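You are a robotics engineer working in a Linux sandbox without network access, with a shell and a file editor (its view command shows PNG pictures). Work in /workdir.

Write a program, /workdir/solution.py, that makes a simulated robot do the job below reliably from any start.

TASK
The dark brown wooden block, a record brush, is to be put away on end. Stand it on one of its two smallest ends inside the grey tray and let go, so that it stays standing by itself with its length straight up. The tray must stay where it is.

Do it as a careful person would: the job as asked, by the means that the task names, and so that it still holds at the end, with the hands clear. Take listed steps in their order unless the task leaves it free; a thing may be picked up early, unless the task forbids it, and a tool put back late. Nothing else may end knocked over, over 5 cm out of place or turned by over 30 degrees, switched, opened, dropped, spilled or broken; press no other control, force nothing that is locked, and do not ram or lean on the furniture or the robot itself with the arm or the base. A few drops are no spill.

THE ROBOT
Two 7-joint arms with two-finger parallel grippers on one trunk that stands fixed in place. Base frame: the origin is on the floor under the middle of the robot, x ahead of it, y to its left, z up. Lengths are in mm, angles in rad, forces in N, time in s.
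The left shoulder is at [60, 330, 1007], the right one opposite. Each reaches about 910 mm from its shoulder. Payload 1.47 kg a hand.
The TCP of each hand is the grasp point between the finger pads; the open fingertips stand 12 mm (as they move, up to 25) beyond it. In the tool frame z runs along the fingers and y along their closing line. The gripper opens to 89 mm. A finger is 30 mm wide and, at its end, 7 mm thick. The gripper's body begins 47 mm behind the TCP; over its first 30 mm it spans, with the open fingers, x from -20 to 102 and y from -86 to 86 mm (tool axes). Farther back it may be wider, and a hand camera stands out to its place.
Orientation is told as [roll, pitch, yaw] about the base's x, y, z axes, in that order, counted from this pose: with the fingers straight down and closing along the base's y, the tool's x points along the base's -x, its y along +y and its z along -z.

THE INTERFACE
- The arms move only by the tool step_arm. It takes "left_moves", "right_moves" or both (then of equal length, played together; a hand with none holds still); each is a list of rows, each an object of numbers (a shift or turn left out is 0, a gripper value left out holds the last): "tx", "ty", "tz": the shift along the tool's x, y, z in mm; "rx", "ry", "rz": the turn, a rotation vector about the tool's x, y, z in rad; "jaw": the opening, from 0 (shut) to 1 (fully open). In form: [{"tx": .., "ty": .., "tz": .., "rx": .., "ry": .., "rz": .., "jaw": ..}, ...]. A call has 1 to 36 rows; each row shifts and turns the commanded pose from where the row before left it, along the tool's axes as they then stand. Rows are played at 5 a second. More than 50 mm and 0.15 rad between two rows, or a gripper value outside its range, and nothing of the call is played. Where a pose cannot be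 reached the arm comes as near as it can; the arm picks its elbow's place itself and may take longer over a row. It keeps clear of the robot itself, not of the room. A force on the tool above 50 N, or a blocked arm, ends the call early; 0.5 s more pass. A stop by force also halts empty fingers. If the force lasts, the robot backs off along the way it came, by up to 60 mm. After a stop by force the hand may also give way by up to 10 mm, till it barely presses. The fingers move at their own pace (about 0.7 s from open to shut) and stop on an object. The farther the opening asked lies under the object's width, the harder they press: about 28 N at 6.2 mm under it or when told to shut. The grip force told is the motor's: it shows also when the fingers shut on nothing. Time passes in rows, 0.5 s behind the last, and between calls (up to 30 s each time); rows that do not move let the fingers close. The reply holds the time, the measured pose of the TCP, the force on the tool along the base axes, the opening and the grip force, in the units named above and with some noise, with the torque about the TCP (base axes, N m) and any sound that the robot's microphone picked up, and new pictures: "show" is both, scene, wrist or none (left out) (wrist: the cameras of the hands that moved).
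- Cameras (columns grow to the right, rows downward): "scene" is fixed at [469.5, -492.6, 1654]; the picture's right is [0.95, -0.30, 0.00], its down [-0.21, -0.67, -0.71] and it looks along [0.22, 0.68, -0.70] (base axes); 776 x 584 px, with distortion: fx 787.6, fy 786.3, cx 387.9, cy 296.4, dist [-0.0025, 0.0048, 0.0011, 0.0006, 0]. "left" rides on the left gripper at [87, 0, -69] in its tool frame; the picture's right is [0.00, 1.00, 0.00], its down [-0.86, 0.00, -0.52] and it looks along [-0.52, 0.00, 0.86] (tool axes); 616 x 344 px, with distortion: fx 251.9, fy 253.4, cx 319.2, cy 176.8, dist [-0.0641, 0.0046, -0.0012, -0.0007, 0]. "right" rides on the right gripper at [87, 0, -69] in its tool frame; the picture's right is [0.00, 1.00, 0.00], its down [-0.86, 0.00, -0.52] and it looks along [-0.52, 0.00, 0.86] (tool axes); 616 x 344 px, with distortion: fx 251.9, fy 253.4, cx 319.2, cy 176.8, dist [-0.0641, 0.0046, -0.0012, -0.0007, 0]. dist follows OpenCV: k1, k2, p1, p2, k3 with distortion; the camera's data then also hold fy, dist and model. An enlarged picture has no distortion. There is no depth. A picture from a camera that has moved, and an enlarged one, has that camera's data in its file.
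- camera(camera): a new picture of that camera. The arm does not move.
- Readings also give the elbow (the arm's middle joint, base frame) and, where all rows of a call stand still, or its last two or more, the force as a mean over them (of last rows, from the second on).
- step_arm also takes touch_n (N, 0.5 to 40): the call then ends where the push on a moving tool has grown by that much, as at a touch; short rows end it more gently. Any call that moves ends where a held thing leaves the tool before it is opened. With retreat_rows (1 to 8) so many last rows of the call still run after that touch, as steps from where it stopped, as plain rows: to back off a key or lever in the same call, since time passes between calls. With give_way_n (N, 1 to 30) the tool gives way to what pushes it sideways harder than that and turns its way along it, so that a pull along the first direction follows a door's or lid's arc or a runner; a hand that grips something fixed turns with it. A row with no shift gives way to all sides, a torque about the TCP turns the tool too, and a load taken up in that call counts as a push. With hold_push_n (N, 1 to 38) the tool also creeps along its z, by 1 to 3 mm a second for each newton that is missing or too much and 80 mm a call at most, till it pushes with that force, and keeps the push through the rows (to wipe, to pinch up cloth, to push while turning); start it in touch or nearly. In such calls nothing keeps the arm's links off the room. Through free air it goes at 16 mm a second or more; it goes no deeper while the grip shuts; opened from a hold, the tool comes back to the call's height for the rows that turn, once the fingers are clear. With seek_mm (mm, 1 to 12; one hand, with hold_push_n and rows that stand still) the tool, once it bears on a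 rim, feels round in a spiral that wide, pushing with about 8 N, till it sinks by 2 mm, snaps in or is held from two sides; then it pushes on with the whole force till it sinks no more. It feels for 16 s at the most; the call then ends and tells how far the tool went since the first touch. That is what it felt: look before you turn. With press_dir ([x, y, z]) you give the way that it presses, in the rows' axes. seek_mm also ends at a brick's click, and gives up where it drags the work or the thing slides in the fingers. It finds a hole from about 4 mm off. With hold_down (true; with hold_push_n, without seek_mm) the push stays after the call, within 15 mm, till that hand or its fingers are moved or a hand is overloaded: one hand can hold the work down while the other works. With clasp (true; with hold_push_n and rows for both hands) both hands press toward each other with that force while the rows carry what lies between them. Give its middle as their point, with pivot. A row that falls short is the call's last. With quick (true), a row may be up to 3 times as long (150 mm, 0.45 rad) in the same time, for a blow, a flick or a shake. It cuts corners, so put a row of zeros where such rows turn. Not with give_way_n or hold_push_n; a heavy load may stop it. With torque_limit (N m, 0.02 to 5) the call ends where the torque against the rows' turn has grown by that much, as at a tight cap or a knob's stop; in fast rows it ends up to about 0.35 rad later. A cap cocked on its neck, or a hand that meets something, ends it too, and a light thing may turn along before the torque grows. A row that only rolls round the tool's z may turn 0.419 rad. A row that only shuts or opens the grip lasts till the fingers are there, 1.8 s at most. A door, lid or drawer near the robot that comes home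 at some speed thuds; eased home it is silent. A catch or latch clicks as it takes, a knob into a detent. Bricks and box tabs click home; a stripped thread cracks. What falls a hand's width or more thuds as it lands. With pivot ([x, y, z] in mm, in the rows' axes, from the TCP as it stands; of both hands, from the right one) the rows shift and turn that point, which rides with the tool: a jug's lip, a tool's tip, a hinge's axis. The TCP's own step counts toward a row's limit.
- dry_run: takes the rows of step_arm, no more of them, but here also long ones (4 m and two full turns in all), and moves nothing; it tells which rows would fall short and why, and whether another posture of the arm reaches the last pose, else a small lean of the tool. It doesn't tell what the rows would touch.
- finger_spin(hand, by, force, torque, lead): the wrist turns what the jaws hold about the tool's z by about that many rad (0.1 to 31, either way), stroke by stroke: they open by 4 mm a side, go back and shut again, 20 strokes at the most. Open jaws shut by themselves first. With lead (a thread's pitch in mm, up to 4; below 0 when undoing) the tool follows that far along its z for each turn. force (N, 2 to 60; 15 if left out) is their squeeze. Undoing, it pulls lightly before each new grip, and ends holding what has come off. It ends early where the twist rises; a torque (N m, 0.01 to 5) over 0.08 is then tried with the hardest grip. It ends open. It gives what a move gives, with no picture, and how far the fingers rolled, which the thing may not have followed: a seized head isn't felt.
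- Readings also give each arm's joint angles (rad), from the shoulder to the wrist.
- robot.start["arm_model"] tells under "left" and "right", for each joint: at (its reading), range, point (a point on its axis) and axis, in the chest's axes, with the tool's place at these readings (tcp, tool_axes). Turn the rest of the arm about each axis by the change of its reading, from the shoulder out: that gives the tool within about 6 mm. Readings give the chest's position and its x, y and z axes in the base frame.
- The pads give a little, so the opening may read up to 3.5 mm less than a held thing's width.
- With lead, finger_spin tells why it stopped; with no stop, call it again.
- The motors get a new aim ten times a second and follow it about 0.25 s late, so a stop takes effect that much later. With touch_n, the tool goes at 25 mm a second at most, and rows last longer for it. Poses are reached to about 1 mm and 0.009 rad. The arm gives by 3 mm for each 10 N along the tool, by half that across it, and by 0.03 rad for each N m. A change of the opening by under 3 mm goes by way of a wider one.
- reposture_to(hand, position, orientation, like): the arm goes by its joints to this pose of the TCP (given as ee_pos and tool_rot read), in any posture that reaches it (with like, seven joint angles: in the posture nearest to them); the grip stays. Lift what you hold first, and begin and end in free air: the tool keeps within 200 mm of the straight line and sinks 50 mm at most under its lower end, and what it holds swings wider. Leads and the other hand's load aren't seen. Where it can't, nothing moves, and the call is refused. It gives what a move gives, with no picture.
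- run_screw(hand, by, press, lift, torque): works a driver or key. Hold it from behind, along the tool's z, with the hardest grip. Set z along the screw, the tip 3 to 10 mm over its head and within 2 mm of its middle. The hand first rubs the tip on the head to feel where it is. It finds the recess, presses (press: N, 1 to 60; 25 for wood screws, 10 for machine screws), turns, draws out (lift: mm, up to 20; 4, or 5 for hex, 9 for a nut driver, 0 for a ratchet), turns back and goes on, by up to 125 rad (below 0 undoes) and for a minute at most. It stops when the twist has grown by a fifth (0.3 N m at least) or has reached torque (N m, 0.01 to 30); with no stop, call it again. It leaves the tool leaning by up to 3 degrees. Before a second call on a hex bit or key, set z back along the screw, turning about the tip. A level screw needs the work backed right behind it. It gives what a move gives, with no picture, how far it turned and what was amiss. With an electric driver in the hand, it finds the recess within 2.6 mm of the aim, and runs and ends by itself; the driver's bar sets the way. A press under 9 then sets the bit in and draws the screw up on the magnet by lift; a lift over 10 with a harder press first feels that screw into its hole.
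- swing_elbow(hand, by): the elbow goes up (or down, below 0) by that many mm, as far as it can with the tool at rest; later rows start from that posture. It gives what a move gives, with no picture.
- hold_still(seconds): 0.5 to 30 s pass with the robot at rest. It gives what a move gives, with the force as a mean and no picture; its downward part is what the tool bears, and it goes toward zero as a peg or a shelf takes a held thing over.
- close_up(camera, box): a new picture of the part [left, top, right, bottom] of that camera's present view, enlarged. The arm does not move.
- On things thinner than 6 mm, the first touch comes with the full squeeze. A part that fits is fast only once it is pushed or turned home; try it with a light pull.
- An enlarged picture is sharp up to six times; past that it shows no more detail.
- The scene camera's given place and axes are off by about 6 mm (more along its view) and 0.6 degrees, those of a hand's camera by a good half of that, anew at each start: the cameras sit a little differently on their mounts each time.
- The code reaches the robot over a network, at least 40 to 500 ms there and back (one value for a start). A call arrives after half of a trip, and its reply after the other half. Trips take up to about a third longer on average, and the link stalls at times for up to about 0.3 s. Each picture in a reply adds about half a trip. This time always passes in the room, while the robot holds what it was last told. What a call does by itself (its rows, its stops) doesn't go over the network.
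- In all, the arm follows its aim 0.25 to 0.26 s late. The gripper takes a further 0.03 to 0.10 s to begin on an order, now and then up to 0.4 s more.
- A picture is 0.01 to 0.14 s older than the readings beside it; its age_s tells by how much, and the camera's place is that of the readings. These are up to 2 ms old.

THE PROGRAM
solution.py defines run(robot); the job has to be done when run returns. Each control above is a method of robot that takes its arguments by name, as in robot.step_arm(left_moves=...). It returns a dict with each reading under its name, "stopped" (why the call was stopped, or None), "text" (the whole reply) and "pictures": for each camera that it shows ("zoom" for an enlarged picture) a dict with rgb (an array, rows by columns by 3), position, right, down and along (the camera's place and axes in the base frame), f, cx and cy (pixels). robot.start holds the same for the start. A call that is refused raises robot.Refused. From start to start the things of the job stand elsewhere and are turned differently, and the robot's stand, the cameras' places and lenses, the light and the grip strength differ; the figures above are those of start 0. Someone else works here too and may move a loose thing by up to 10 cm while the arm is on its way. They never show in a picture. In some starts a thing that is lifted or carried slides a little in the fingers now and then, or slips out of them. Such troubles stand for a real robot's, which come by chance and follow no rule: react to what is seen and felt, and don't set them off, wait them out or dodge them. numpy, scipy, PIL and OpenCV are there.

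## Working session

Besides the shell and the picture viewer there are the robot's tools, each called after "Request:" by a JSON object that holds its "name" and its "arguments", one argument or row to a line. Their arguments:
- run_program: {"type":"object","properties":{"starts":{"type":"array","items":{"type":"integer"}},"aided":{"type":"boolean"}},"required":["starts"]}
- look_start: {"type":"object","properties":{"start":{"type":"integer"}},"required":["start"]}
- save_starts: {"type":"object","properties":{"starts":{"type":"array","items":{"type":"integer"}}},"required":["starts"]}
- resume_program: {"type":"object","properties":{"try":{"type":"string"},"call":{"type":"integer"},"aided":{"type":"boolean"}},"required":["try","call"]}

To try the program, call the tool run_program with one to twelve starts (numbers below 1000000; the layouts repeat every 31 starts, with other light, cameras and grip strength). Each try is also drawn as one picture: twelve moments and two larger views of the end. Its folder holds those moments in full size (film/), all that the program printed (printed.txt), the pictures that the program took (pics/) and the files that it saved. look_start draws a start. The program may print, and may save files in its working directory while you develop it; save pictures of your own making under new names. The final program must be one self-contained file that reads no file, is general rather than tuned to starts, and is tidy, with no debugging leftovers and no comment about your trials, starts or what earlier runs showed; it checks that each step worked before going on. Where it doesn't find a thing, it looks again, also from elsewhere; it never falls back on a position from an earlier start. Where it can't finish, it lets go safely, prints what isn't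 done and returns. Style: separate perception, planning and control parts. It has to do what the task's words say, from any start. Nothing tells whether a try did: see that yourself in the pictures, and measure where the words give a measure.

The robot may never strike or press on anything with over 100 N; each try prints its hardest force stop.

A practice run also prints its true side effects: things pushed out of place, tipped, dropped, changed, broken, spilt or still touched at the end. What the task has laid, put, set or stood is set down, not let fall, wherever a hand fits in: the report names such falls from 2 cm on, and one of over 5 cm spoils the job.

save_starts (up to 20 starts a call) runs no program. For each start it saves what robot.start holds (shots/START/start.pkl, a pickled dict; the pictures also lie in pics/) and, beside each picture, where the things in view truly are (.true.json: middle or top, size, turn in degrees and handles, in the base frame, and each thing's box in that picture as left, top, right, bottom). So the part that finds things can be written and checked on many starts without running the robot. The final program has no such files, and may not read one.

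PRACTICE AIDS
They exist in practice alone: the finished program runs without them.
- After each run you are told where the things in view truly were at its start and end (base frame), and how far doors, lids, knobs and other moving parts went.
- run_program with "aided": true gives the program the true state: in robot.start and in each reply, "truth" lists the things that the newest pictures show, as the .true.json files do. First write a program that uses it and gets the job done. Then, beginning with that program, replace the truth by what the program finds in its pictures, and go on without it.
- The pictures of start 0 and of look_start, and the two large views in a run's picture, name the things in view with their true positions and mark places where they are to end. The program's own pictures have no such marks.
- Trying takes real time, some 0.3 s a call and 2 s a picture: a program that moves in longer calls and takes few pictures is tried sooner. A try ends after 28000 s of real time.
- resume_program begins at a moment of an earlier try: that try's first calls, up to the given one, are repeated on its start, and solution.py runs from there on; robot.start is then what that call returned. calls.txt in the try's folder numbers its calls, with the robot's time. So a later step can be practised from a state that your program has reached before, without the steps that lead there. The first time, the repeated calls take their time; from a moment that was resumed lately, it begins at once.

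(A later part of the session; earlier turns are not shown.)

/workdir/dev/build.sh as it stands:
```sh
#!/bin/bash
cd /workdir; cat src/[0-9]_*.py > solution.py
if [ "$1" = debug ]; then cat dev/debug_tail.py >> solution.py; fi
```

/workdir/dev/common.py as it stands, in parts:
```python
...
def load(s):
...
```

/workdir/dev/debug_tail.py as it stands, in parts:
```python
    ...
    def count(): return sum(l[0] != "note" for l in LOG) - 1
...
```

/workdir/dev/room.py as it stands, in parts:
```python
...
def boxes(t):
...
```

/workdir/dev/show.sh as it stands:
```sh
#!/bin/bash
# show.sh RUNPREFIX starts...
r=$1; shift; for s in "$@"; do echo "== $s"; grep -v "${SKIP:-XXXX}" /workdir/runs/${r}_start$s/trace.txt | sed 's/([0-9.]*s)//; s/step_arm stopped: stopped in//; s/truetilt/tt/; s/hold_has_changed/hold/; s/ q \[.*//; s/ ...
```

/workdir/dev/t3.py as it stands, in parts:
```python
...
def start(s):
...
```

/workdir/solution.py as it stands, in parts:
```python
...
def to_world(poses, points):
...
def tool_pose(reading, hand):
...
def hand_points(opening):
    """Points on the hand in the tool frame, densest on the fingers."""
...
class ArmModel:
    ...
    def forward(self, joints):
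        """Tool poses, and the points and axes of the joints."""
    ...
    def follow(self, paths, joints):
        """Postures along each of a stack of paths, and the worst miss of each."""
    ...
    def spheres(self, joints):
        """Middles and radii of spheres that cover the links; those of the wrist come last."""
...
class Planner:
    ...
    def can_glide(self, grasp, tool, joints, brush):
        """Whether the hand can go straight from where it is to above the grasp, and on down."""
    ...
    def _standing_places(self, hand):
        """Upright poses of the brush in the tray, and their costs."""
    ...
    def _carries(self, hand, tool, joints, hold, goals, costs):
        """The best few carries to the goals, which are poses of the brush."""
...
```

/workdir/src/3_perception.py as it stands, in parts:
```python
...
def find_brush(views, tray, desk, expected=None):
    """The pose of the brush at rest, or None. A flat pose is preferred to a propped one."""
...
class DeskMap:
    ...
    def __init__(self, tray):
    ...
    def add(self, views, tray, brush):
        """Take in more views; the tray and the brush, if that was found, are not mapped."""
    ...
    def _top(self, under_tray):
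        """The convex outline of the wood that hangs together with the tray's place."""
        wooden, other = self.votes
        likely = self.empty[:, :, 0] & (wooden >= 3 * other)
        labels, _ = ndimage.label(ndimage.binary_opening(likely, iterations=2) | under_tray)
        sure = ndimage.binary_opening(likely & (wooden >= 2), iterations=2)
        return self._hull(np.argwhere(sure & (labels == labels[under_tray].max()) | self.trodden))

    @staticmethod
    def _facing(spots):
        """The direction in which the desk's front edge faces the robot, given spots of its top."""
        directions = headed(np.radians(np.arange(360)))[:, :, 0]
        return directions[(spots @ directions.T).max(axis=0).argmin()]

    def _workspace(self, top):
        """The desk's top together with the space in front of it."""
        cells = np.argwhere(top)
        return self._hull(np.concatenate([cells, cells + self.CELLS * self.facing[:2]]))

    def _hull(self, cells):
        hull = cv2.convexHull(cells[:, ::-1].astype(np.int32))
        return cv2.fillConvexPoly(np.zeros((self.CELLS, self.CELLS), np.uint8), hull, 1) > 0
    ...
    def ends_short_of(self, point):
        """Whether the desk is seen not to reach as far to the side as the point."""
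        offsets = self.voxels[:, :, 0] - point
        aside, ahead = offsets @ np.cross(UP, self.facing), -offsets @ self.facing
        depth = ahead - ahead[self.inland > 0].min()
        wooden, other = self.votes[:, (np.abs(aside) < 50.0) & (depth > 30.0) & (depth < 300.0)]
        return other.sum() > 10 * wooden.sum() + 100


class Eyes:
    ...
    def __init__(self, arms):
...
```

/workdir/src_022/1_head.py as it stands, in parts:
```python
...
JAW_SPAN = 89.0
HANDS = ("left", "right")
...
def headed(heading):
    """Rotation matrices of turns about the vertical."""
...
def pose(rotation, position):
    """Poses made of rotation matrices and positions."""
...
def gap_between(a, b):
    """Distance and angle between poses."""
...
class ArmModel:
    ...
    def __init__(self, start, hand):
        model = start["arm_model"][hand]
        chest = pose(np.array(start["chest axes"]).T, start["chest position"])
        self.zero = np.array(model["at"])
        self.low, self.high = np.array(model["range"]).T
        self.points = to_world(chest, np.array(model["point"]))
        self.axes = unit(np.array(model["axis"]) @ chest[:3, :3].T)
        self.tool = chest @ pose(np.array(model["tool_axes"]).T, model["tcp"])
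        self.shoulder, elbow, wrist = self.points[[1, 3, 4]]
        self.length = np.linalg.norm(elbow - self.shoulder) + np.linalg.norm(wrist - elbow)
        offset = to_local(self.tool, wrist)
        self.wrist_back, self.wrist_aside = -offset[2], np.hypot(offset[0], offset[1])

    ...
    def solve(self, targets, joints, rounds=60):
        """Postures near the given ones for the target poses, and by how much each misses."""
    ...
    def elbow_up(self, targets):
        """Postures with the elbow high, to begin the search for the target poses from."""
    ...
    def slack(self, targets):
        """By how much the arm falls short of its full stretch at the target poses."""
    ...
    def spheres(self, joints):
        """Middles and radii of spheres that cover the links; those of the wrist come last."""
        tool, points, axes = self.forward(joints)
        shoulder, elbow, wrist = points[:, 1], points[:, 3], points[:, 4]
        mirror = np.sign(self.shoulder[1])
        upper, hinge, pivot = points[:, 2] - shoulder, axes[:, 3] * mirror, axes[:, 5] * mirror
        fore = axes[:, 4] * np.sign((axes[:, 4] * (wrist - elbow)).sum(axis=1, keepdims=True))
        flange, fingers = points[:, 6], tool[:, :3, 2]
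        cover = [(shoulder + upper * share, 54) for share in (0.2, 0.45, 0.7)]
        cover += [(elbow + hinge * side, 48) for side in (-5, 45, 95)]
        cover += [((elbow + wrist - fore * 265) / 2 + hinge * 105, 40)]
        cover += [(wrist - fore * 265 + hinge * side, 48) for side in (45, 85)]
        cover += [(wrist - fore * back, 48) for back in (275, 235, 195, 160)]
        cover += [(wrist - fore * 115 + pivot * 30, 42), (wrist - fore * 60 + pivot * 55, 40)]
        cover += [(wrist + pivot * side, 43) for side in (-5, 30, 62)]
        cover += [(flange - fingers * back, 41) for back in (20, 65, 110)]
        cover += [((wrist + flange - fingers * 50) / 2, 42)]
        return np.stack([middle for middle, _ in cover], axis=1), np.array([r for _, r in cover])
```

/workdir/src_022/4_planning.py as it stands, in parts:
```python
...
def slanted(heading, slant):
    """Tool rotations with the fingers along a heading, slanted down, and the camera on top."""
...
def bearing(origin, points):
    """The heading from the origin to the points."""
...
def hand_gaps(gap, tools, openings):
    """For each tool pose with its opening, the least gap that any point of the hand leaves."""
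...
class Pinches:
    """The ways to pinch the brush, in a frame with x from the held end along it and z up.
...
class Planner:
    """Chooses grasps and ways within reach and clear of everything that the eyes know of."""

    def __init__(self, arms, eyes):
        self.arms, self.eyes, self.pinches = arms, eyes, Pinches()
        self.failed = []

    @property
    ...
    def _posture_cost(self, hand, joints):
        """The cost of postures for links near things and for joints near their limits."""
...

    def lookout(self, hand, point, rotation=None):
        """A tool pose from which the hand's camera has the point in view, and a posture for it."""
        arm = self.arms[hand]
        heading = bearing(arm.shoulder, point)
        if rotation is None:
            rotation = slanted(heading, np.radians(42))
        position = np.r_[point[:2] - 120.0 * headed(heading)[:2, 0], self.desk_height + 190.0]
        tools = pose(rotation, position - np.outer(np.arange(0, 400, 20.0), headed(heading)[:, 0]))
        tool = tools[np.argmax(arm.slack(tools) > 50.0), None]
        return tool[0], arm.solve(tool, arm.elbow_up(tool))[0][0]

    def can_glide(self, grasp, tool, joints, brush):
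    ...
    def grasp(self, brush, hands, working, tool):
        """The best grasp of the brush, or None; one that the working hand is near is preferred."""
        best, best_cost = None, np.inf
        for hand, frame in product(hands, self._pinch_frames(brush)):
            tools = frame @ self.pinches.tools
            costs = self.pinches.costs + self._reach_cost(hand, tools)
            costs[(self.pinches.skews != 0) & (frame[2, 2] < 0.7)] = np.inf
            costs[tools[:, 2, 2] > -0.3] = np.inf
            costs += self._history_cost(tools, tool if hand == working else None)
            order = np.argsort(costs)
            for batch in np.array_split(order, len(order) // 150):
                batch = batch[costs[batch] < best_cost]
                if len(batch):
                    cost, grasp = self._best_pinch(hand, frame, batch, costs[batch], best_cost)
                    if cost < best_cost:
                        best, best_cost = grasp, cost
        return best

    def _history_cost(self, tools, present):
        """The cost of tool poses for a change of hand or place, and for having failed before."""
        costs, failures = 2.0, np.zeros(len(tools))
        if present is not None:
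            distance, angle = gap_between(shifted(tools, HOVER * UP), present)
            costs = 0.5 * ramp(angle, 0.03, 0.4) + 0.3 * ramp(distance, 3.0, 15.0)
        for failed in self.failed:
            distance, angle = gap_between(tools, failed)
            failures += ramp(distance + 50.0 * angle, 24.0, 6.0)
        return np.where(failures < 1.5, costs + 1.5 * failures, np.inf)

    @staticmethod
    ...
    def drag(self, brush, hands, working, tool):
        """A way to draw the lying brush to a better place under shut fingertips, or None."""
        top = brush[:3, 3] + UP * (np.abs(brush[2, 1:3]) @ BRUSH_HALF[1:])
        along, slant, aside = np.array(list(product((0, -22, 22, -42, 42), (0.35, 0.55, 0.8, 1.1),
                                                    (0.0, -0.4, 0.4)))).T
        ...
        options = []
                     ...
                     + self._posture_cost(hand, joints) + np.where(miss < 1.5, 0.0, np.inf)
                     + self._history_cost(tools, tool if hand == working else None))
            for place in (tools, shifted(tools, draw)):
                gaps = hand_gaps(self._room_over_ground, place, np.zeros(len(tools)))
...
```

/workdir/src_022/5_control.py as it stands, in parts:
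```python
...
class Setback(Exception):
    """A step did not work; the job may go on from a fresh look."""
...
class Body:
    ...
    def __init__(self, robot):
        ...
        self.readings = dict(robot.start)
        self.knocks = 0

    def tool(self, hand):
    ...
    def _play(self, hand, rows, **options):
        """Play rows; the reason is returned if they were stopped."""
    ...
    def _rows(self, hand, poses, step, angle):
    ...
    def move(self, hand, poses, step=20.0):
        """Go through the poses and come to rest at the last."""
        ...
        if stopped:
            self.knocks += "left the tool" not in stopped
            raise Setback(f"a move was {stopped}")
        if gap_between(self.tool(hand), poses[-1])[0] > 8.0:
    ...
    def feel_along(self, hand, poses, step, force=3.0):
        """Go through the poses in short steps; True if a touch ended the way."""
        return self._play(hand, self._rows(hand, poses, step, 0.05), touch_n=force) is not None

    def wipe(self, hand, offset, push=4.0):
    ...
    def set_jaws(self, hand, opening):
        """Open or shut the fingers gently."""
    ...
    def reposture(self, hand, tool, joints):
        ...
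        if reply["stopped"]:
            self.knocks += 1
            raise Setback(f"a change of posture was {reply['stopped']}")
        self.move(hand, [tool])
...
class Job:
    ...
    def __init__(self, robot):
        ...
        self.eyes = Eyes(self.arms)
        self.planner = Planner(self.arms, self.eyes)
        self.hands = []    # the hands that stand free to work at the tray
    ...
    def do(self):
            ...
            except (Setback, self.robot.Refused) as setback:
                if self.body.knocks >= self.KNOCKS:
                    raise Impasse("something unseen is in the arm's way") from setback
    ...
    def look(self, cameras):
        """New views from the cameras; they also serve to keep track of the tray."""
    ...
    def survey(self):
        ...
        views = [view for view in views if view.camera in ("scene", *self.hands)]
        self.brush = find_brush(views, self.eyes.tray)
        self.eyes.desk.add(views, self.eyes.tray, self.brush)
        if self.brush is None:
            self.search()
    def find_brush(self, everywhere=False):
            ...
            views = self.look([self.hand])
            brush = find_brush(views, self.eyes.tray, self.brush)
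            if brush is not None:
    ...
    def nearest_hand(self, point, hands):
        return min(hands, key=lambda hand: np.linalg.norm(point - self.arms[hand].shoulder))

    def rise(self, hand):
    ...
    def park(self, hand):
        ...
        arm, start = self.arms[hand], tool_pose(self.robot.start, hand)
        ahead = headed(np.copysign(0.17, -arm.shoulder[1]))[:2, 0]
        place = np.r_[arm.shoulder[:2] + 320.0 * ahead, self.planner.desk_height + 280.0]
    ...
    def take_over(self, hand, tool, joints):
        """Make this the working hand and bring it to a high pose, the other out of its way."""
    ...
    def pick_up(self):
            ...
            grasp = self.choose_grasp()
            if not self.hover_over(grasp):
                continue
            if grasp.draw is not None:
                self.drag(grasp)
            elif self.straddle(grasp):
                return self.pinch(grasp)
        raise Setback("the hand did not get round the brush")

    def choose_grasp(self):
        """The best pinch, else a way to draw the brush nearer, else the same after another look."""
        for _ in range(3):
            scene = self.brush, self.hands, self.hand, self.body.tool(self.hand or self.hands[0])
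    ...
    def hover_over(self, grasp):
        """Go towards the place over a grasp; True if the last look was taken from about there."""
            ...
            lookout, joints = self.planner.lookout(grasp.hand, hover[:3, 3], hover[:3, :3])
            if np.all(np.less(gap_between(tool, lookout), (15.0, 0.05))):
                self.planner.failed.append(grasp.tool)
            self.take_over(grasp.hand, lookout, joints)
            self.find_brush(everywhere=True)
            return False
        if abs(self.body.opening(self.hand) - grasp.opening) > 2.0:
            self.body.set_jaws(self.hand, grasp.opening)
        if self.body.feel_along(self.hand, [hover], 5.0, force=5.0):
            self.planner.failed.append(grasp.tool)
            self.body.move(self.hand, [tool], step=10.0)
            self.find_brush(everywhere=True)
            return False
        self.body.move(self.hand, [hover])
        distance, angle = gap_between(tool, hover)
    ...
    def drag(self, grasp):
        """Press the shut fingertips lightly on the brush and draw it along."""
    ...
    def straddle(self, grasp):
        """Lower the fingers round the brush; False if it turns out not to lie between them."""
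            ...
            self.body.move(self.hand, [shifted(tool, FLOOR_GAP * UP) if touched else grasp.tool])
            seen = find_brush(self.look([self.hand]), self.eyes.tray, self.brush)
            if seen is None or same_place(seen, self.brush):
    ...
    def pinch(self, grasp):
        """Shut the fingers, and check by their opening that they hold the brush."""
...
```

```bash
cd /workdir && python - <<'EOF'
def sub(p,old,new):
    s=open(p).read();assert s.count(old)==1,(p,old,s.count(old));open(p,'w').write(s.replace(old,new))
P='src/3_perception.py'
sub(P,'''    @staticmethod
    def _facing(spots):
        """The direction in which the desk's front edge faces the robot, given spots of its top."""
        directions = headed(np.radians(np.arange(360)))[:, :, 0]
        return directions[(spots @ directions.T).max(axis=0).argmin()]
''','''    def _facing(self, spots):
        """The direction in which the desk faces the robot, square to the edges of its wood."""
        seen = self.votes.sum(axis=0)
        wooden = self.votes[0] / np.maximum(seen, 1)
        x, y = (ndimage.gaussian_filter(wooden, 2.5, order) for order in ((1, 0), (0, 1)))
        slopes = (x + 1j * y)[ndimage.binary_erosion(seen > 0, iterations=3)]
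        heading = np.angle((np.abs(slopes) ** 2 * np.exp(4j * np.angle(slopes))).sum()) / 4
        directions = headed(heading + np.arange(4) * np.pi / 2)[:, :, 0]
        return directions[(spots @ directions.T).max(axis=0).argmin()]
''')
sub(P,'''        """Whether the desk is seen not to reach as far to the side as the point."""
''','''        """Whether the desk is seen to end, perhaps at a wall, before it is abreast of the point."""
''')
sub(P,"return other.sum() > 10 * wooden.sum() + 100","return other.sum() > 2 * wooden.sum() + 120")

P='src/1_head.py'
sub(P,'''        self.shoulder, elbow, wrist = self.points[[1, 3, 4]]
''','''        self.shoulder, elbow, wrist = self.points[[1, 3, 4]]
        self.side = np.sign(self.shoulder[1])
''')
sub(P,'''        mirror = np.sign(self.shoulder[1])
        upper, hinge, pivot = points[:, 2] - shoulder, axes[:, 3] * mirror, axes[:, 5] * mirror
''','''        upper = points[:, 2] - shoulder
        hinge, pivot = self.side * axes[:, 3], self.side * axes[:, 5]
''')

P='src/4_planning.py'
sub(P,'''    def __init__(self, arms, eyes):
        self.arms, self.eyes, self.pinches = arms, eyes, Pinches()
        self.failed = []
''','''    def __init__(self, arms, eyes, knocks):
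        self.arms, self.eyes, self.pinches = arms, eyes, Pinches()
        self.knocks = knocks  # how often each arm has met something unseen
        self.failed = []      # the tool poses of grasps that did not work
''')
sub(P,'''    def lookout(self, hand, point, rotation=None):
        """A tool pose from which the hand's camera has the point in view, and a posture for it."""
        arm = self.arms[hand]
        heading = bearing(arm.shoulder, point)
        if rotation is None:
            rotation = slanted(heading, np.radians(42))
        position = np.r_[point[:2] - 120.0 * headed(heading)[:2, 0], self.desk_height + 190.0]
        tools = pose(rotation, position - np.outer(np.arange(0, 400, 20.0), headed(heading)[:, 0]))
        tool = tools[np.argmax(arm.slack(tools) > 50.0), None]
        return tool[0], arm.solve(tool, arm.elbow_up(tool))[0][0]
''','''    def cramped(self, hand):
        """Whether an arm stands so far to the side of the desk that it may be against a wall."""
        arm = self.arms[hand]
        return self.eyes.desk.ends_short_of(arm.shoulder + [0.0, 120.0 * arm.side, 0.0])

    def lookout(self, hand, point, rotation=None):
        """A tool pose from which the hand's camera has the point in view, and a posture for it."""
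        arm = self.arms[hand]
        heading = bearing(arm.shoulder, point)
        if rotation is None:
            rotation = slanted(heading, np.radians(42))
        back, aside = np.array(list(product(np.arange(120, 520, 20.0), (0, -40, 40, -80, 80)))).T
        offsets = np.c_[-back, aside, 0 * back] @ headed(heading).T
        tools = pose(rotation, np.r_[point[:2], self.desk_height + 190.0] + offsets)
        joints, miss = arm.solve(tools, arm.elbow_up(tools))
        gaps = hand_gaps(self.eyes.desk.wall_distance, tools, np.full(len(tools), JAW_SPAN))
        costs = (back / 80 + np.abs(aside) / 60 + np.maximum(55.0 - gaps, 0) / 15
                 + np.minimum(self._posture_cost(hand, joints), 5.0)
                 + 20.0 * ((arm.slack(tools) < 50.0) | (miss > 2.0)))
        return tools[costs.argmin()], joints[costs.argmin()]
''')
sub(P,'''            costs += self._history_cost(tools, tool if hand == working else None)
''','''            costs += self._history_cost(hand, tools, tool if hand == working else None)
''')
sub(P,'''    def _history_cost(self, tools, present):
        """The cost of tool poses for a change of hand or place, and for having failed before."""
''','''    def _history_cost(self, hand, tools, present):
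        """The cost of tool poses for a change of hand or place, and for earlier mishaps."""
''')
sub(P,'''        return np.where(failures < 1.5, costs + 1.5 * failures, np.inf)
''','''        return np.where(failures < 1.5, costs + 1.5 * failures + 4.0 * self.knocks[hand], np.inf)
''')
sub(P,'''                     + self._history_cost(tools, tool if hand == working else None))
''','''                     + self._history_cost(hand, tools, tool if hand == working else None))
''')

P='src/5_control.py'
sub(P,'''        self.knocks = 0
''','''        self.knocks = dict.fromkeys(HANDS, 0)
''')
sub(P,'''            self.knocks += "left the tool" not in stopped
''','''            self.knocks[hand] += "left the tool" not in stopped
''')
sub(P,'''        return self._play(hand, self._rows(hand, poses, step, 0.05), touch_n=force) is not None
''','''        stopped = self._play(hand, self._rows(hand, poses, step, 0.05), touch_n=force)
        self.knocks[hand] += "blocked" in (stopped or "")
        return stopped is not None
''')
sub(P,'''            self.knocks += 1
''','''            self.knocks[hand] += 1
''')
sub(P,"Planner(self.arms, self.eyes)","Planner(self.arms, self.eyes, self.body.knocks)")
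sub(P,"if self.body.knocks >= self.KNOCKS:","if sum(self.body.knocks.values()) >= self.KNOCKS:")
sub(P,'''        self.brush = find_brush(views, self.eyes.tray)
        self.eyes.desk.add(views, self.eyes.tray, self.brush)
''','''        self.brush = find_brush(views, self.eyes.tray, self.eyes.desk)
        self.eyes.desk.add(views, self.eyes.tray, self.brush)
        self.hands = [hand for hand in self.hands if not self.planner.cramped(hand)] or self.hands
''')
s=open(P).read()
s=s.replace("find_brush(views, self.eyes.tray, self.brush)","find_brush(views, self.eyes.tray, self.eyes.desk, self.brush)")
open(P,'w').write(s)
sub(P,"find_brush(self.look([self.hand]), self.eyes.tray, self.brush)","find_brush(self.look([self.hand]), self.eyes.tray, self.eyes.desk, self.brush)")
sub(P,"ahead = headed(np.copysign(0.17, -arm.shoulder[1]))[:2, 0]","ahead = headed(-0.17 * arm.side)[:2, 0]")
sub(P,'''            if np.all(np.less(gap_between(tool, lookout), (15.0, 0.05))):
                self.planner.failed.append(grasp.tool)
            self.take_over(grasp.hand, lookout, joints)
            self.find_brush(everywhere=True)
''','''            self.planner.failed.append(grasp.tool)
            self.take_over(grasp.hand, lookout, joints)
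            if np.any(np.greater(gap_between(tool, lookout), (15.0, 0.05))):
                self.planner.failed.pop()
            self.find_brush(everywhere=True)
''')
sub(P,'''            self.body.move(self.hand, [tool], step=10.0)
            self.find_brush(everywhere=True)
            return False
''','''            self.body.move(self.hand, [tool], step=10.0)
            raise Setback("the arm met something on its way to the brush")
''')
EOF
dev/build.sh; awk 'length>100{print FILENAME": "FNR}' solution.py; grep -n "blocked" -r runs/0*/trace.txt | grep -v 024_start106 | cut -c1-200 | head -20
```

```text
(no output)
```

```bash
cd /workdir && python - <<'EOF'
def sub(p,old,new):
    s=open(p).read();assert s.count(old)==1,(p,old,s.count(old));open(p,'w').write(s.replace(old,new))
P='src/5_control.py'
sub(P,'''            self.planner.failed.append(grasp.tool)
            self.take_over(grasp.hand, lookout, joints)
            if np.any(np.greater(gap_between(tool, lookout), (15.0, 0.05))):
                self.planner.failed.pop()
''','''            if np.all(np.less(gap_between(tool, lookout), (15.0, 0.05))):
                self.planner.failed.append(grasp.tool)
            self.take_over(grasp.hand, lookout, joints)
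''')
sub(P,'''            self.planner.failed.append(grasp.tool)
            self.body.move(self.hand, [tool], step=10.0)
''','''            self.body.move(self.hand, [tool], step=10.0)
''')
sub(P,'''            self.planner.failed.append(grasp.tool)
            self.body.set_jaws(self.hand, grasp.opening)
            raise''','''            self.body.set_jaws(self.hand, grasp.opening)
            raise''')
sub(P,'''            if not self.hover_over(grasp):
                continue
            if grasp.draw is not None:
                self.drag(grasp)
            elif self.straddle(grasp):
                return self.pinch(grasp)
''','''            try:
                if not self.hover_over(grasp):
                    continue
                if grasp.draw is not None:
                    self.drag(grasp)
                elif self.straddle(grasp):
                    return self.pinch(grasp)
            except (Setback, self.robot.Refused):
                self.planner.failed.append(grasp.tool)
                raise
''')
sub(P,'''        return min(hands, key=lambda hand: np.linalg.norm(point - self.arms[hand].shoulder))
''','''        """Of the hands that have met the fewest obstacles, the one whose shoulder is nearest."""
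        return min(hands, key=lambda hand: (self.body.knocks[hand],
                                            np.linalg.norm(point - self.arms[hand].shoulder)))
''')
EOF
dev/build.sh; cd dev; cat > t52.py <<'EOF'
import sys,time,pickle,glob;sys.path.insert(0,'/workdir')
from solution import *
from room import boxes,gaps
from t3 import start
np.set_printoptions(precision=0,suppress=True,linewidth=250)
P=None
for s in map(int,sys.argv[1:]):
    d,th,eyes,V,B=start(s);bx=boxes(th['recycling tray'])
    if P is None: P=Planner(eyes.arms,eyes,dict.fromkeys(HANDS,0))
    P.arms,P.eyes=eyes.arms,eyes
    hands=[v.camera for v in V if v.camera in HANDS and not P.cramped(v.camera)]
    g=P.grasp(B,hands,None,tool_pose(d,'left'))
    if g is None: print(s,hands,'NONE');continue
    arm=eyes.arms[g.hand];o=HANDS[g.hand=='left'];om,orad=eyes.arms[o].spheres(np.array([d[o+'_joint angles']]));oh=to_world(tool_pose(d,o),hand_points(89.))
    t0=time.time();lo,q=P.lookout(g.hand,g.tool[:3,3],g.tool[:3,:3]);t0=time.time()-t0
    def clear(q):
        tool=arm.forward(q[None])[0][0];m,r=arm.spheres(q[None]);hp=to_world(tool,hand_points(g.opening))
        room=min(*gaps(bx,m[0],r).values(),*gaps(bx,hp).values())
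        a=np.r_[m[0],hp[::7]];ar=np.r_[r,np.zeros(len(hp[::7]))];b=np.r_[om[0],oh[::7]];br=np.r_[orad,np.zeros(len(oh[::7]))]
        return round(room),(round((np.linalg.norm(a[:,None]-b,axis=2)-ar[:,None]-br).min()) if o not in hands else '')
    W=P._carries(g.hand,g.tool,g.joints,g.hold,*P._standing_places(g.hand))
    cc=''
    if W:
        qq,m=arm.follow(np.array([[*W[0].path,W[0].goal]]),g.joints);c=[clear(x) for x in qq[0]];cc=(min(x[0] for x in c),min(x[1] for x in c))
    off=(lo[:3,3]-g.tool[:3,3])@headed(bearing(arm.shoulder,g.tool[:3,3]))
    sk = np.degrees(np.arccos(min(1, abs((g.tool @ g.hold)[:3, 0] @ B[:3, 0]))))
    print(s%31,s,''.join(h[0] for h in hands),g.hand,'skew %.0f'%sk,'look',off[:2],clear(q),P.can_glide(g,lo,q,B),'grasp',clear(g.joints),'carry',cc,'%.1fs'%t0,flush=True)
EOF
export OMP_NUM_THREADS=1 OPENBLAS_NUM_THREADS=1; (python t52.py $(seq 0 22) > a.txt &) ; python t52.py $(seq 23 30) 106 3113 3175 3206 3299 3330 3361 3392 3423 3454 3578 3144 55 64 70 > b.txt; sleep 15; cat a.txt b.txt
```

```text
0 0 rl left skew 0 look [-120.   -0.] (212, '') True grasp (125, '') carry (124, '') 0.1s
1 1 rl right skew 0 look [-120.    0.] (233, '') True grasp (195, '') carry (191, '') 0.0s
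2 2 rl right skew 0 look [-120.    0.] (176, '') True grasp (131, '') carry (119, '') 0.1s
3 3 rl left skew 0 look [-120.    0.] (354, '') True grasp (266, '') carry (260, '') 0.0s
4 4 rl right skew 12 look [-120.   -0.] (91, '') True grasp (69, '') carry (49, '') 0.1s
5 5 rl left skew 18 look [-120.   -0.] (331, '') True grasp (231, '') carry (218, '') 0.0s
6 6 rl right skew 42 look [-120.    0.] (129, '') True grasp (115, '') carry (98, '') 0.1s
7 7 rl right skew 0 look [-120.   -0.] (242, '') True grasp (206, '') carry (196, '') 0.1s
8 8 rl left skew 24 look [-120.    0.] (269, '') True grasp (165, '') carry (165, '') 0.0s
9 9 rl right skew 6 look [-120.   -0.] (249, '') True grasp (219, '') carry (219, '') 0.0s
10 10 rl right skew 36 look [-120.   -0.] (134, '') True grasp (100, '') carry (89, '') 0.0s
11 11 rl right skew 48 look [-120.   -0.] (108, '') True grasp (77, '') carry (60, '') 0.1s
12 12 rl left skew 36 look [-120.    0.] (241, '') True grasp (145, '') carry (144, '') 0.1s
13 13 l left skew 12 look [-120.   -0.] (122, 354) True grasp (72, 324) carry (50, 329) 0.1s
14 14 rl right skew 0 look [-120.   -0.] (154, '') True grasp (127, '') carry (114, '') 0.1s
15 15 rl left skew 6 look [-120.   -0.] (235, '') True grasp (165, '') carry (154, '') 0.1s
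16 16 rl right skew 0 look [-120.   -0.] (200, '') True grasp (175, '') carry (164, '') 0.1s
17 17 rl right skew 30 look [-120.   -0.] (175, '') True grasp (122, '') carry (122, '') 0.1s
18 18 rl right skew 30 look [-120.    0.] (171, '') True grasp (142, '') carry (132, '') 0.1s
19 19 rl left skew 36 look [-120.   -0.] (363, '') True grasp (293, '') carry (284, '') 0.0s
20 20 rl left skew 18 look [-120.    0.] (279, '') True grasp (194, '') carry (186, '') 0.1s
21 21 rl right skew 6 look [-120.    0.] (236, '') True grasp (201, '') carry (196, '') 0.1s
22 22 rl left skew 0 look [-120.    0.] (258, '') True grasp (169, '') carry (164, '') 0.0s
23 23 rl left skew 0 look [-120.    0.] (290, '') True grasp (193, '') carry (186, '') 0.0s
24 24 rl right skew 0 look [-120.    0.] (102, '') True grasp (57, '') carry (49, '') 0.0s
25 25 rl right skew 30 look [-120.   -0.] (68, '') True grasp (40, '') carry (21, '') 0.1s
26 26 rl right skew 0 look [-120.   -0.] (183, '') True grasp (143, '') carry (143, '') 0.0s
27 27 rl left skew 36 look [-120.   -0.] (98, '') True grasp (40, '') carry (27, '') 0.1s
28 28 rl right skew 0 look [-120.   -0.] (222, '') True grasp (196, '') carry (187, '') 0.1s
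29 29 rl left skew 0 look [-120.   -0.] (377, '') True grasp (316, '') carry (304, '') 0.1s
30 30 rl right skew 30 look [-120.   -0.] (204, '') True grasp (168, '') carry (162, '') 0.1s
13 106 l left skew 18 look [-120.    0.] (125, 69) True grasp (76, 145) carry (54, 126) 0.1s
13 3113 l left skew 12 look [-120.   -0.] (121, 25) True grasp (66, 117) carry (46, 99) 0.1s
13 3175 l left skew 18 look [-120.    0.] (125, 62) True grasp (77, 137) carry (57, 118) 0.1s
13 3206 l left skew 12 look [-120.    0.] (123, 42) True grasp (67, 82) carry (47, 56) 0.1s
13 3299 l left skew 12 look [-120.    0.] (123, 53) True grasp (68, 79) carry (48, 59) 0.1s
13 3330 l left skew 12 look [-120.   -0.] (122, 22) True grasp (68, 107) carry (47, 92) 0.1s
13 3361 l left skew 12 look [-120.    0.] (122, 56) True grasp (68, 92) carry (47, 68) 0.1s
13 3392 l left skew 12 look [-120.   -0.] (123, 53) True grasp (69, 92) carry (49, 67) 0.1s
13 3423 l left skew 12 look [-120.   -0.] (123, 76) True grasp (66, 118) carry (46, 85) 0.1s
13 3454 l left skew 12 look [-120.   -0.] (123, 55) True grasp (70, 136) carry (49, 117) 0.1s
13 3578 l left skew 12 look [-120.    0.] (122, 38) True grasp (68, 68) carry (47, 45) 0.1s
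13 3144 l left skew 12 look [-120.    0.] (119, 349) True grasp (64, 321) carry (44, 326) 0.1s
24 55 l left skew 48 look [-120.   -0.] (217, 277) True grasp (122, 337) carry (107, 318) 0.2s
2 64 l left skew 36 look [-120.   -0.] (251, 313) True grasp (170, 336) carry (151, 337) 0.1s
8 70 l left skew 18 look [-120.    0.] (264, 548) True grasp (166, 544) carry (165, 507) 0.0s
```

```bash
cd /workdir && dev/build.sh debug
```

```text
(no output)
```

Request:
{"name": "run_program", "arguments": {
  "starts": [106,3113,3330,3578,3361,3206],
  "aided": true
}}

```text
start 106: the program ran to its end; ended at 165 s after 69 calls; force stops 0; side effects: none; picture: runs/026_start106/film.png
truly, at the start (base frame, mm): record brush middle [684.0, -296.0, 866.0], turned -13.0 degrees; recycling tray middle [670.0, 0.0, 865.0], turned 0.0 degrees; stapler arm middle [630.0, 189.0, 891.0], turned to -0.0 degrees (shut 0.0, open 9.0); stapler middle [630.0, 190.0, 866.0], turned -90.0 degrees
truly, at the end (base frame, mm): record brush middle [665.0, 11.0, 906.0], turned -28.0 degrees; recycling tray middle [671.0, 9.0, 865.0], turned 5.0 degrees; stapler arm middle [630.0, 189.0, 891.0], turned to -0.0 degrees (shut 0.0, open 9.0); stapler middle [630.0, 190.0, 866.0], turned -90.0 degrees; cash box right latch middle [849.0, 257.0, 907.0], turned to 0.2 degrees (shut 0.0, open 100.0); tape dispenser middle [630.0, 400.0, 886.0], turned -90.0 degrees
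truly, parts that move: stapler arm turns from 0 (shut) to 9 (open) degrees: -0 at the start, -0 to -0 on the way, -0 at the end; cash box right latch turns from 0 (shut) to 100 (open) degrees: 0.2 at the start, 0.2 to 0.2 on the way, 0.2 at the end; cash box lid turns from 0 (shut) to 100 (open) degrees: -0.2 at the start, -0.2 to -0.2 on the way, -0.2 at the end; cash box left latch turns from 0 (shut) to 100 (open) degrees: 0.2 at the start, 0.2 to 0.2 on the way, 0.2 at the end
Trying again: a move was stopped in row 19 (left hand): the held thing left the tool; the commanded pose is now the measured one
Trying again: a move was stopped in row 7 (left hand): the held thing left the tool; the commanded pose is now the measured one
Done: the brush stands on end in the tray.

start 3113: the program ran to its end; ended at 69 s after 31 calls; force stops 0; side effects: none; picture: runs/026_start3113/film.png
truly, at the start (base frame, mm): record brush middle [684.0, -296.0, 866.0], turned -13.0 degrees; recycling tray middle [670.0, 0.0, 865.0], turned 0.0 degrees; stapler arm middle [630.0, 189.0, 891.0], turned to -0.0 degrees (shut 0.0, open 9.0); stapler middle [630.0, 190.0, 866.0], turned -90.0 degrees
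truly, at the end (base frame, mm): record brush middle [670.0, 0.0, 906.0], turned -168.0 degrees; recycling tray middle [670.0, 0.0, 865.0], turned 0.0 degrees; stapler arm middle [630.0, 189.0, 891.0], turned to -0.0 degrees (shut 0.0, open 9.0); stapler middle [630.0, 190.0, 866.0], turned -90.0 degrees; cash box right latch middle [849.0, 257.0, 907.0], turned to 0.2 degrees (shut 0.0, open 100.0)
truly, parts that move: stapler arm turns from 0 (shut) to 9 (open) degrees: -0 at the start, -0 to -0 on the way, -0 at the end; cash box right latch turns from 0 (shut) to 100 (open) degrees: 0.2 at the start, 0.2 to 0.2 on the way, 0.2 at the end; cash box lid turns from 0 (shut) to 100 (open) degrees: -0.2 at the start, -0.2 to -0.2 on the way, -0.2 at the end; cash box left latch turns from 0 (shut) to 100 (open) degrees: 0.2 at the start, 0.2 to 0.2 on the way, 0.2 at the end
Done: the brush stands on end in the tray.

start 3330: the program ran to its end; ended at 160 s after 73 calls; force stops 0; side effects: none; picture: runs/026_start3330/film.png
truly, at the start (base frame, mm): record brush middle [684.0, -296.0, 866.0], turned -13.0 degrees; recycling tray middle [670.0, 0.0, 865.0], turned 0.0 degrees; stapler arm middle [630.0, 189.0, 891.0], turned to -0.0 degrees (shut 0.0, open 9.0); stapler middle [630.0, 190.0, 866.0], turned -90.0 degrees
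truly, at the end (base frame, mm): record brush middle [671.0, 2.0, 906.0], turned 132.0 degrees; recycling tray middle [670.0, 0.0, 865.0], turned 0.0 degrees; stapler arm middle [630.0, 189.0, 891.0], turned to -0.0 degrees (shut 0.0, open 9.0); stapler middle [630.0, 190.0, 866.0], turned -90.0 degrees; cash box right latch middle [849.0, 257.0, 907.0], turned to 0.2 degrees (shut 0.0, open 100.0); tape dispenser middle [630.0, 400.0, 886.0], turned -90.0 degrees; cash box lid middle [939.0, 330.0, 928.0], turned to -0.2 degrees (shut 0.0, open 100.0); cash box left latch middle [849.0, 403.0, 907.0], turned to 0.2 degrees (shut 0.0, open 100.0)
truly, parts that move: stapler arm turns from 0 (shut) to 9 (open) degrees: -0 at the start, -0 to -0 on the way, -0 at the end; cash box right latch turns from 0 (shut) to 100 (open) degrees: 0.2 at the start, 0.2 to 0.2 on the way, 0.2 at the end; cash box lid turns from 0 (shut) to 100 (open) degrees: -0.2 at the start, -0.2 to -0.2 on the way, -0.2 at the end; cash box left latch turns from 0 (shut) to 100 (open) degrees: 0.2 at the start, 0.2 to 0.2 on the way, 0.2 at the end
Trying again: a move was stopped in row 15 (left hand): the held thing left the tool; the commanded pose is now the measured one
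Trying again: a move was stopped in row 4 (left hand): the held thing left the tool; the commanded pose is now the measured one
Done: the brush stands on end in the tray.

start 3578: the program ran to its end; ended at 65 s after 31 calls; force stops 0; side effects: none; picture: runs/026_start3578/film.png
truly, at the start (base frame, mm): record brush middle [684.0, -296.0, 866.0], turned -13.0 degrees; recycling tray middle [670.0, 0.0, 865.0], turned 0.0 degrees; stapler arm middle [630.0, 189.0, 891.0], turned to -0.0 degrees (shut 0.0, open 9.0); stapler middle [630.0, 190.0, 866.0], turned -90.0 degrees
truly, at the end (base frame, mm): record brush middle [672.0, -1.0, 906.0], turned 122.0 degrees; recycling tray middle [670.0, 0.0, 865.0], turned 0.0 degrees; stapler arm middle [630.0, 189.0, 891.0], turned to -0.0 degrees (shut 0.0, open 9.0); stapler middle [630.0, 190.0, 866.0], turned -90.0 degrees; cash box right latch middle [849.0, 257.0, 907.0], turned to 0.2 degrees (shut 0.0, open 100.0); tape dispenser middle [630.0, 400.0, 886.0], turned -90.0 degrees; cash box lid middle [939.0, 330.0, 928.0], turned to -0.2 degrees (shut 0.0, open 100.0); cash box left latch middle [849.0, 403.0, 907.0], turned to 0.2 degrees (shut 0.0, open 100.0)
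truly, parts that move: stapler arm turns from 0 (shut) to 9 (open) degrees: -0 at the start, -0 to -0 on the way, -0 at the end; cash box right latch turns from 0 (shut) to 100 (open) degrees: 0.2 at the start, 0.2 to 0.2 on the way, 0.2 at the end; cash box lid turns from 0 (shut) to 100 (open) degrees: -0.2 at the start, -0.2 to -0.2 on the way, -0.2 at the end; cash box left latch turns from 0 (shut) to 100 (open) degrees: 0.2 at the start, 0.2 to 0.2 on the way, 0.2 at the end
Done: the brush stands on end in the tray.

start 3361: the program ran to its end; ended at 72 s after 31 calls; force stops 0; side effects: none; picture: runs/026_start3361/film.png
truly, at the start (base frame, mm): record brush middle [684.0, -296.0, 866.0], turned -13.0 degrees; recycling tray middle [670.0, 0.0, 865.0], turned 0.0 degrees; stapler arm middle [630.0, 189.0, 891.0], turned to -0.0 degrees (shut 0.0, open 9.0); stapler middle [630.0, 190.0, 866.0], turned -90.0 degrees
truly, at the end (base frame, mm): record brush middle [669.0, 0.0, 906.0], turned 121.0 degrees; recycling tray middle [670.0, 0.0, 865.0], turned 0.0 degrees; stapler arm middle [630.0, 189.0, 891.0], turned to -0.0 degrees (shut 0.0, open 9.0); stapler middle [630.0, 190.0, 866.0], turned -90.0 degrees; cash box right latch middle [849.0, 257.0, 907.0], turned to 0.2 degrees (shut 0.0, open 100.0); tape dispenser middle [630.0, 400.0, 886.0], turned -90.0 degrees; cash box lid middle [939.0, 330.0, 928.0], turned to -0.2 degrees (shut 0.0, open 100.0); cash box left latch middle [849.0, 403.0, 907.0], turned to 0.2 degrees (shut 0.0, open 100.0)
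truly, parts that move: stapler arm turns from 0 (shut) to 9 (open) degrees: -0 at the start, -0 to -0 on the way, -0 at the end; cash box right latch turns from 0 (shut) to 100 (open) degrees: 0.2 at the start, 0.2 to 0.2 on the way, 0.2 at the end; cash box lid turns from 0 (shut) to 100 (open) degrees: -0.2 at the start, -0.2 to -0.2 on the way, -0.2 at the end; cash box left latch turns from 0 (shut) to 100 (open) degrees: 0.2 at the start, 0.2 to 0.2 on the way, 0.2 at the end
Done: the brush stands on end in the tray.

start 3206: the program ran to its end; ended at 74 s after 31 calls; force stops 0; side effects: none; picture: runs/026_start3206/film.png
truly, at the start (base frame, mm): record brush middle [684.0, -296.0, 866.0], turned -13.0 degrees; recycling tray middle [670.0, 0.0, 865.0], turned 0.0 degrees; stapler arm middle [630.0, 189.0, 891.0], turned to -0.0 degrees (shut 0.0, open 9.0); stapler middle [630.0, 190.0, 866.0], turned -90.0 degrees
truly, at the end (base frame, mm): record brush middle [667.0, 0.0, 906.0], turned -168.0 degrees; recycling tray middle [670.0, 0.0, 865.0], turned 0.0 degrees; stapler arm middle [630.0, 189.0, 891.0], turned to -0.0 degrees (shut 0.0, open 9.0); stapler middle [630.0, 190.0, 866.0], turned -90.0 degrees; cash box right latch middle [849.0, 257.0, 907.0], turned to 0.2 degrees (shut 0.0, open 100.0)
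truly, parts that move: stapler arm turns from 0 (shut) to 9 (open) degrees: -0 at the start, -0 to -0 on the way, -0 at the end; cash box right latch turns from 0 (shut) to 100 (open) degrees: 0.2 at the start, 0.2 to 0.2 on the way, 0.2 at the end; cash box lid turns from 0 (shut) to 100 (open) degrees: -0.2 at the start, -0.2 to -0.2 on the way, -0.2 at the end; cash box left latch turns from 0 (shut) to 100 (open) degrees: 0.2 at the start, 0.2 to 0.2 on the way, 0.2 at the end
Done: the brush stands on end in the tray.
```

```bash
cd /workdir && W=190 dev/show.sh 026 106; cat > dev/t53.py <<'EOF'
import pickle,sys,numpy as np
L=[l for l in pickle.load(open(f"/workdir/runs/{sys.argv[1]}/log.pkl","rb")) if l[0]!="note"];last=None
for i,(n,k,r) in enumerate(L):
    t=r.get("truth") or []
    if isinstance(t,dict): t=t.get("things",[])
    g={x['name']:x for x in t};T=g.get('recycling tray');b=g.get('record brush')
    if T and (T['centre'],T['yaw'])!=last: last=(T['centre'],T['yaw']);print(i,n,last,b and (b['centre'],b['yaw'],b.get('tilt')))
EOF
python dev/t53.py 026_start106
```

```text
== 106
#0 survey : [ 689.7 -300.2 861.4] yaw 168 el 0.0 | err [ 5.7 -4.2 -4.6] yaw 0.6 tt 0 tray [ 3.8 -1.2 -4.6]
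#0 grasp : left d 14.0 h 29.7 sl 32.0 area 709 skew 18 open 89 slack 27 gap 76.3
#4 find_brush : [ 686.5 -298.8 861.4] yaw 168 el 0.0 | err [ 2.5 -2.8 -4.6] yaw 0.9 tt 0 tray [-0.1 3.7 -4.6]
#4 grasp : left d 14.0 h 29.7 sl 32.0 area 709 skew 18 open 89 slack 30 gap 85.3
#7 find_brush : [ 683.7 -295.7 867.1] yaw 168 el 0.0 | err [-0.3 0.3 1.1] yaw 0.6 tt 0 tray [-2.2 -0.4 1.1]
#7 grasp : left d 14.0 h 29.7 sl 32.0 area 709 skew 18 open 89 slack 35 gap 88.6
#12 straddle : True z 881.1
#14 choose_carry : upright True goal [655.4 -2.9 945.4] head 11 slack 113 z [ 915.8 1026.8]
#18 hold : False [rough -2.9 axis 0.1] w 33.7 d 16.1 h 31.1 sl 32.0 [ 681.9 -307.1 899.9] yaw -30 el 0.1 | err [-0.1 -0.1 -0.1] yaw -0.4 tt 0 tray [-2.2 -0.4 1.1]
 #19 row 19 (left hand): the held thing left the tool; the comma [0.7, 0.2, -0.3] [-0.5, -0.1, -0.4]
#22 find_brush : [ 772.4 -113.8 867.1] yaw 129 el 0.0 | err [1.4 0.2 0.1] yaw 0.4 tt 90 tray [-2.2 -3.5 1.1]
#22 grasp : left d 30.0 h 31.9 sl 45.0 area 709 skew 6 open 89 slack 43 gap 19.5
#27 find_brush : [ 772.9 -113. 867.1] yaw 129 el 0.0 | err [1.9 1. 0.1] yaw 0.3 tt 90 tray [1.5 0.3 1.1]
#27 grasp : left d 30.0 h 31.9 sl 45.0 area 709 skew 6 open 89 slack 43 gap 19.5
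#30 find_brush : [ 771.6 -112.7 864.7] yaw 129 el 0.0 | err [ 0.6 1.3 -2.3] yaw 0.2 tt 90 tray [ 1.5 0.8 -1.3]
#30 grasp : left d 30.0 h 31.9 sl 45.0 area 709 skew 6 open 89 slack 44 gap 19.5
#35 straddle : True z 880.2
#37 choose_carry : upright True goal [657.6 5.5 927.1] head 12 slack 150 z [ 965.8 1008.5]
 #38 row 7 (left hand): the held thing left the tool; the comman [0.1, -0.3, -0.1] [-0.2, -1.1, -0.5]
#42 find_brush : [ 739. -135.7 864.7] yaw 132 el 0.0 | err [ 1. -0.7 -1.3] yaw 0.6 tt 180 tray [-1.1 -0.4 -1.3]
#42 grasp : left d 22.0 h 31.9 sl 45.0 area 709 skew 12 open 89 slack 64 gap 12.3
#45 find_brush : [ 738. -133.8 861.6] yaw 131 el 0.0 | err [ 0. 1.2 -4.4] yaw 0.4 tt 180 tray [-1.6 0.2 -4.4]
#45 grasp : left d 22.0 h 31.9 sl 45.0 area 709 skew 12 open 89 slack 65 gap 11.5
#50 straddle : True z 878.3
#52 choose_carry : upright True goal [656. 16.2 932. ] head -28 slack 198 z [ 912.6 1013.4]
#56 hold : False [rough -1.1 axis 0.2] w 34.2 d 26.1 h 27.2 sl 45.0 [ 735.4 -138.6 899.8] yaw -60 el 0.1 | err [-0.6 0.4 0.8] yaw -0.1 tt 180 tray [-1.6 0.2 -4.4]
#61 hold : False [rough -0.5 axis 0.3] w 34.2 d 25.8 h 27.1 sl 45.0 [664.6 12. 987.3] yaw 157 el -88.1 | err [-1.4 -0. 0.3] yaw -10.9 tt 92 tray [ 6.4 -3.8 -4.4]
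#65 hold : False [rough -0.9 axis -0.2] w 34.2 d 26.0 h 27.8 sl 45.0 [664.9 10.9 906.9] yaw 155 el -88.3 | err [-1.1 -0.1 -0.1] yaw -12.1 tt 92 tray [ 3.8 0.6 -4.4]
#65 lower : True [664.9 10.9 906.9] yaw 155 el -88.3 | err [-1.1 -0.1 -0.1] yaw -12.1 tt 92
#69 find_brush : [671.6 6.4 901.6] yaw 156 el -90.0 | err [ 6.6 -4.6 -4.4] yaw 4.4 tt 90 tray [ 3.8 0.6 -4.4]
0 start ([670.0, 0.0, 865.0], 0.0) ([684.0, -296.0, 866.0], -13.0, 0)
19 step_arm ([671.0, 8.0, 865.0], 4.0) ([771.0, -114.0, 867.0], -51.0, 90)
38 step_arm ([671.0, 9.0, 865.0], 5.0) ([738.0, -135.0, 866.0], -49.0, 180)
```

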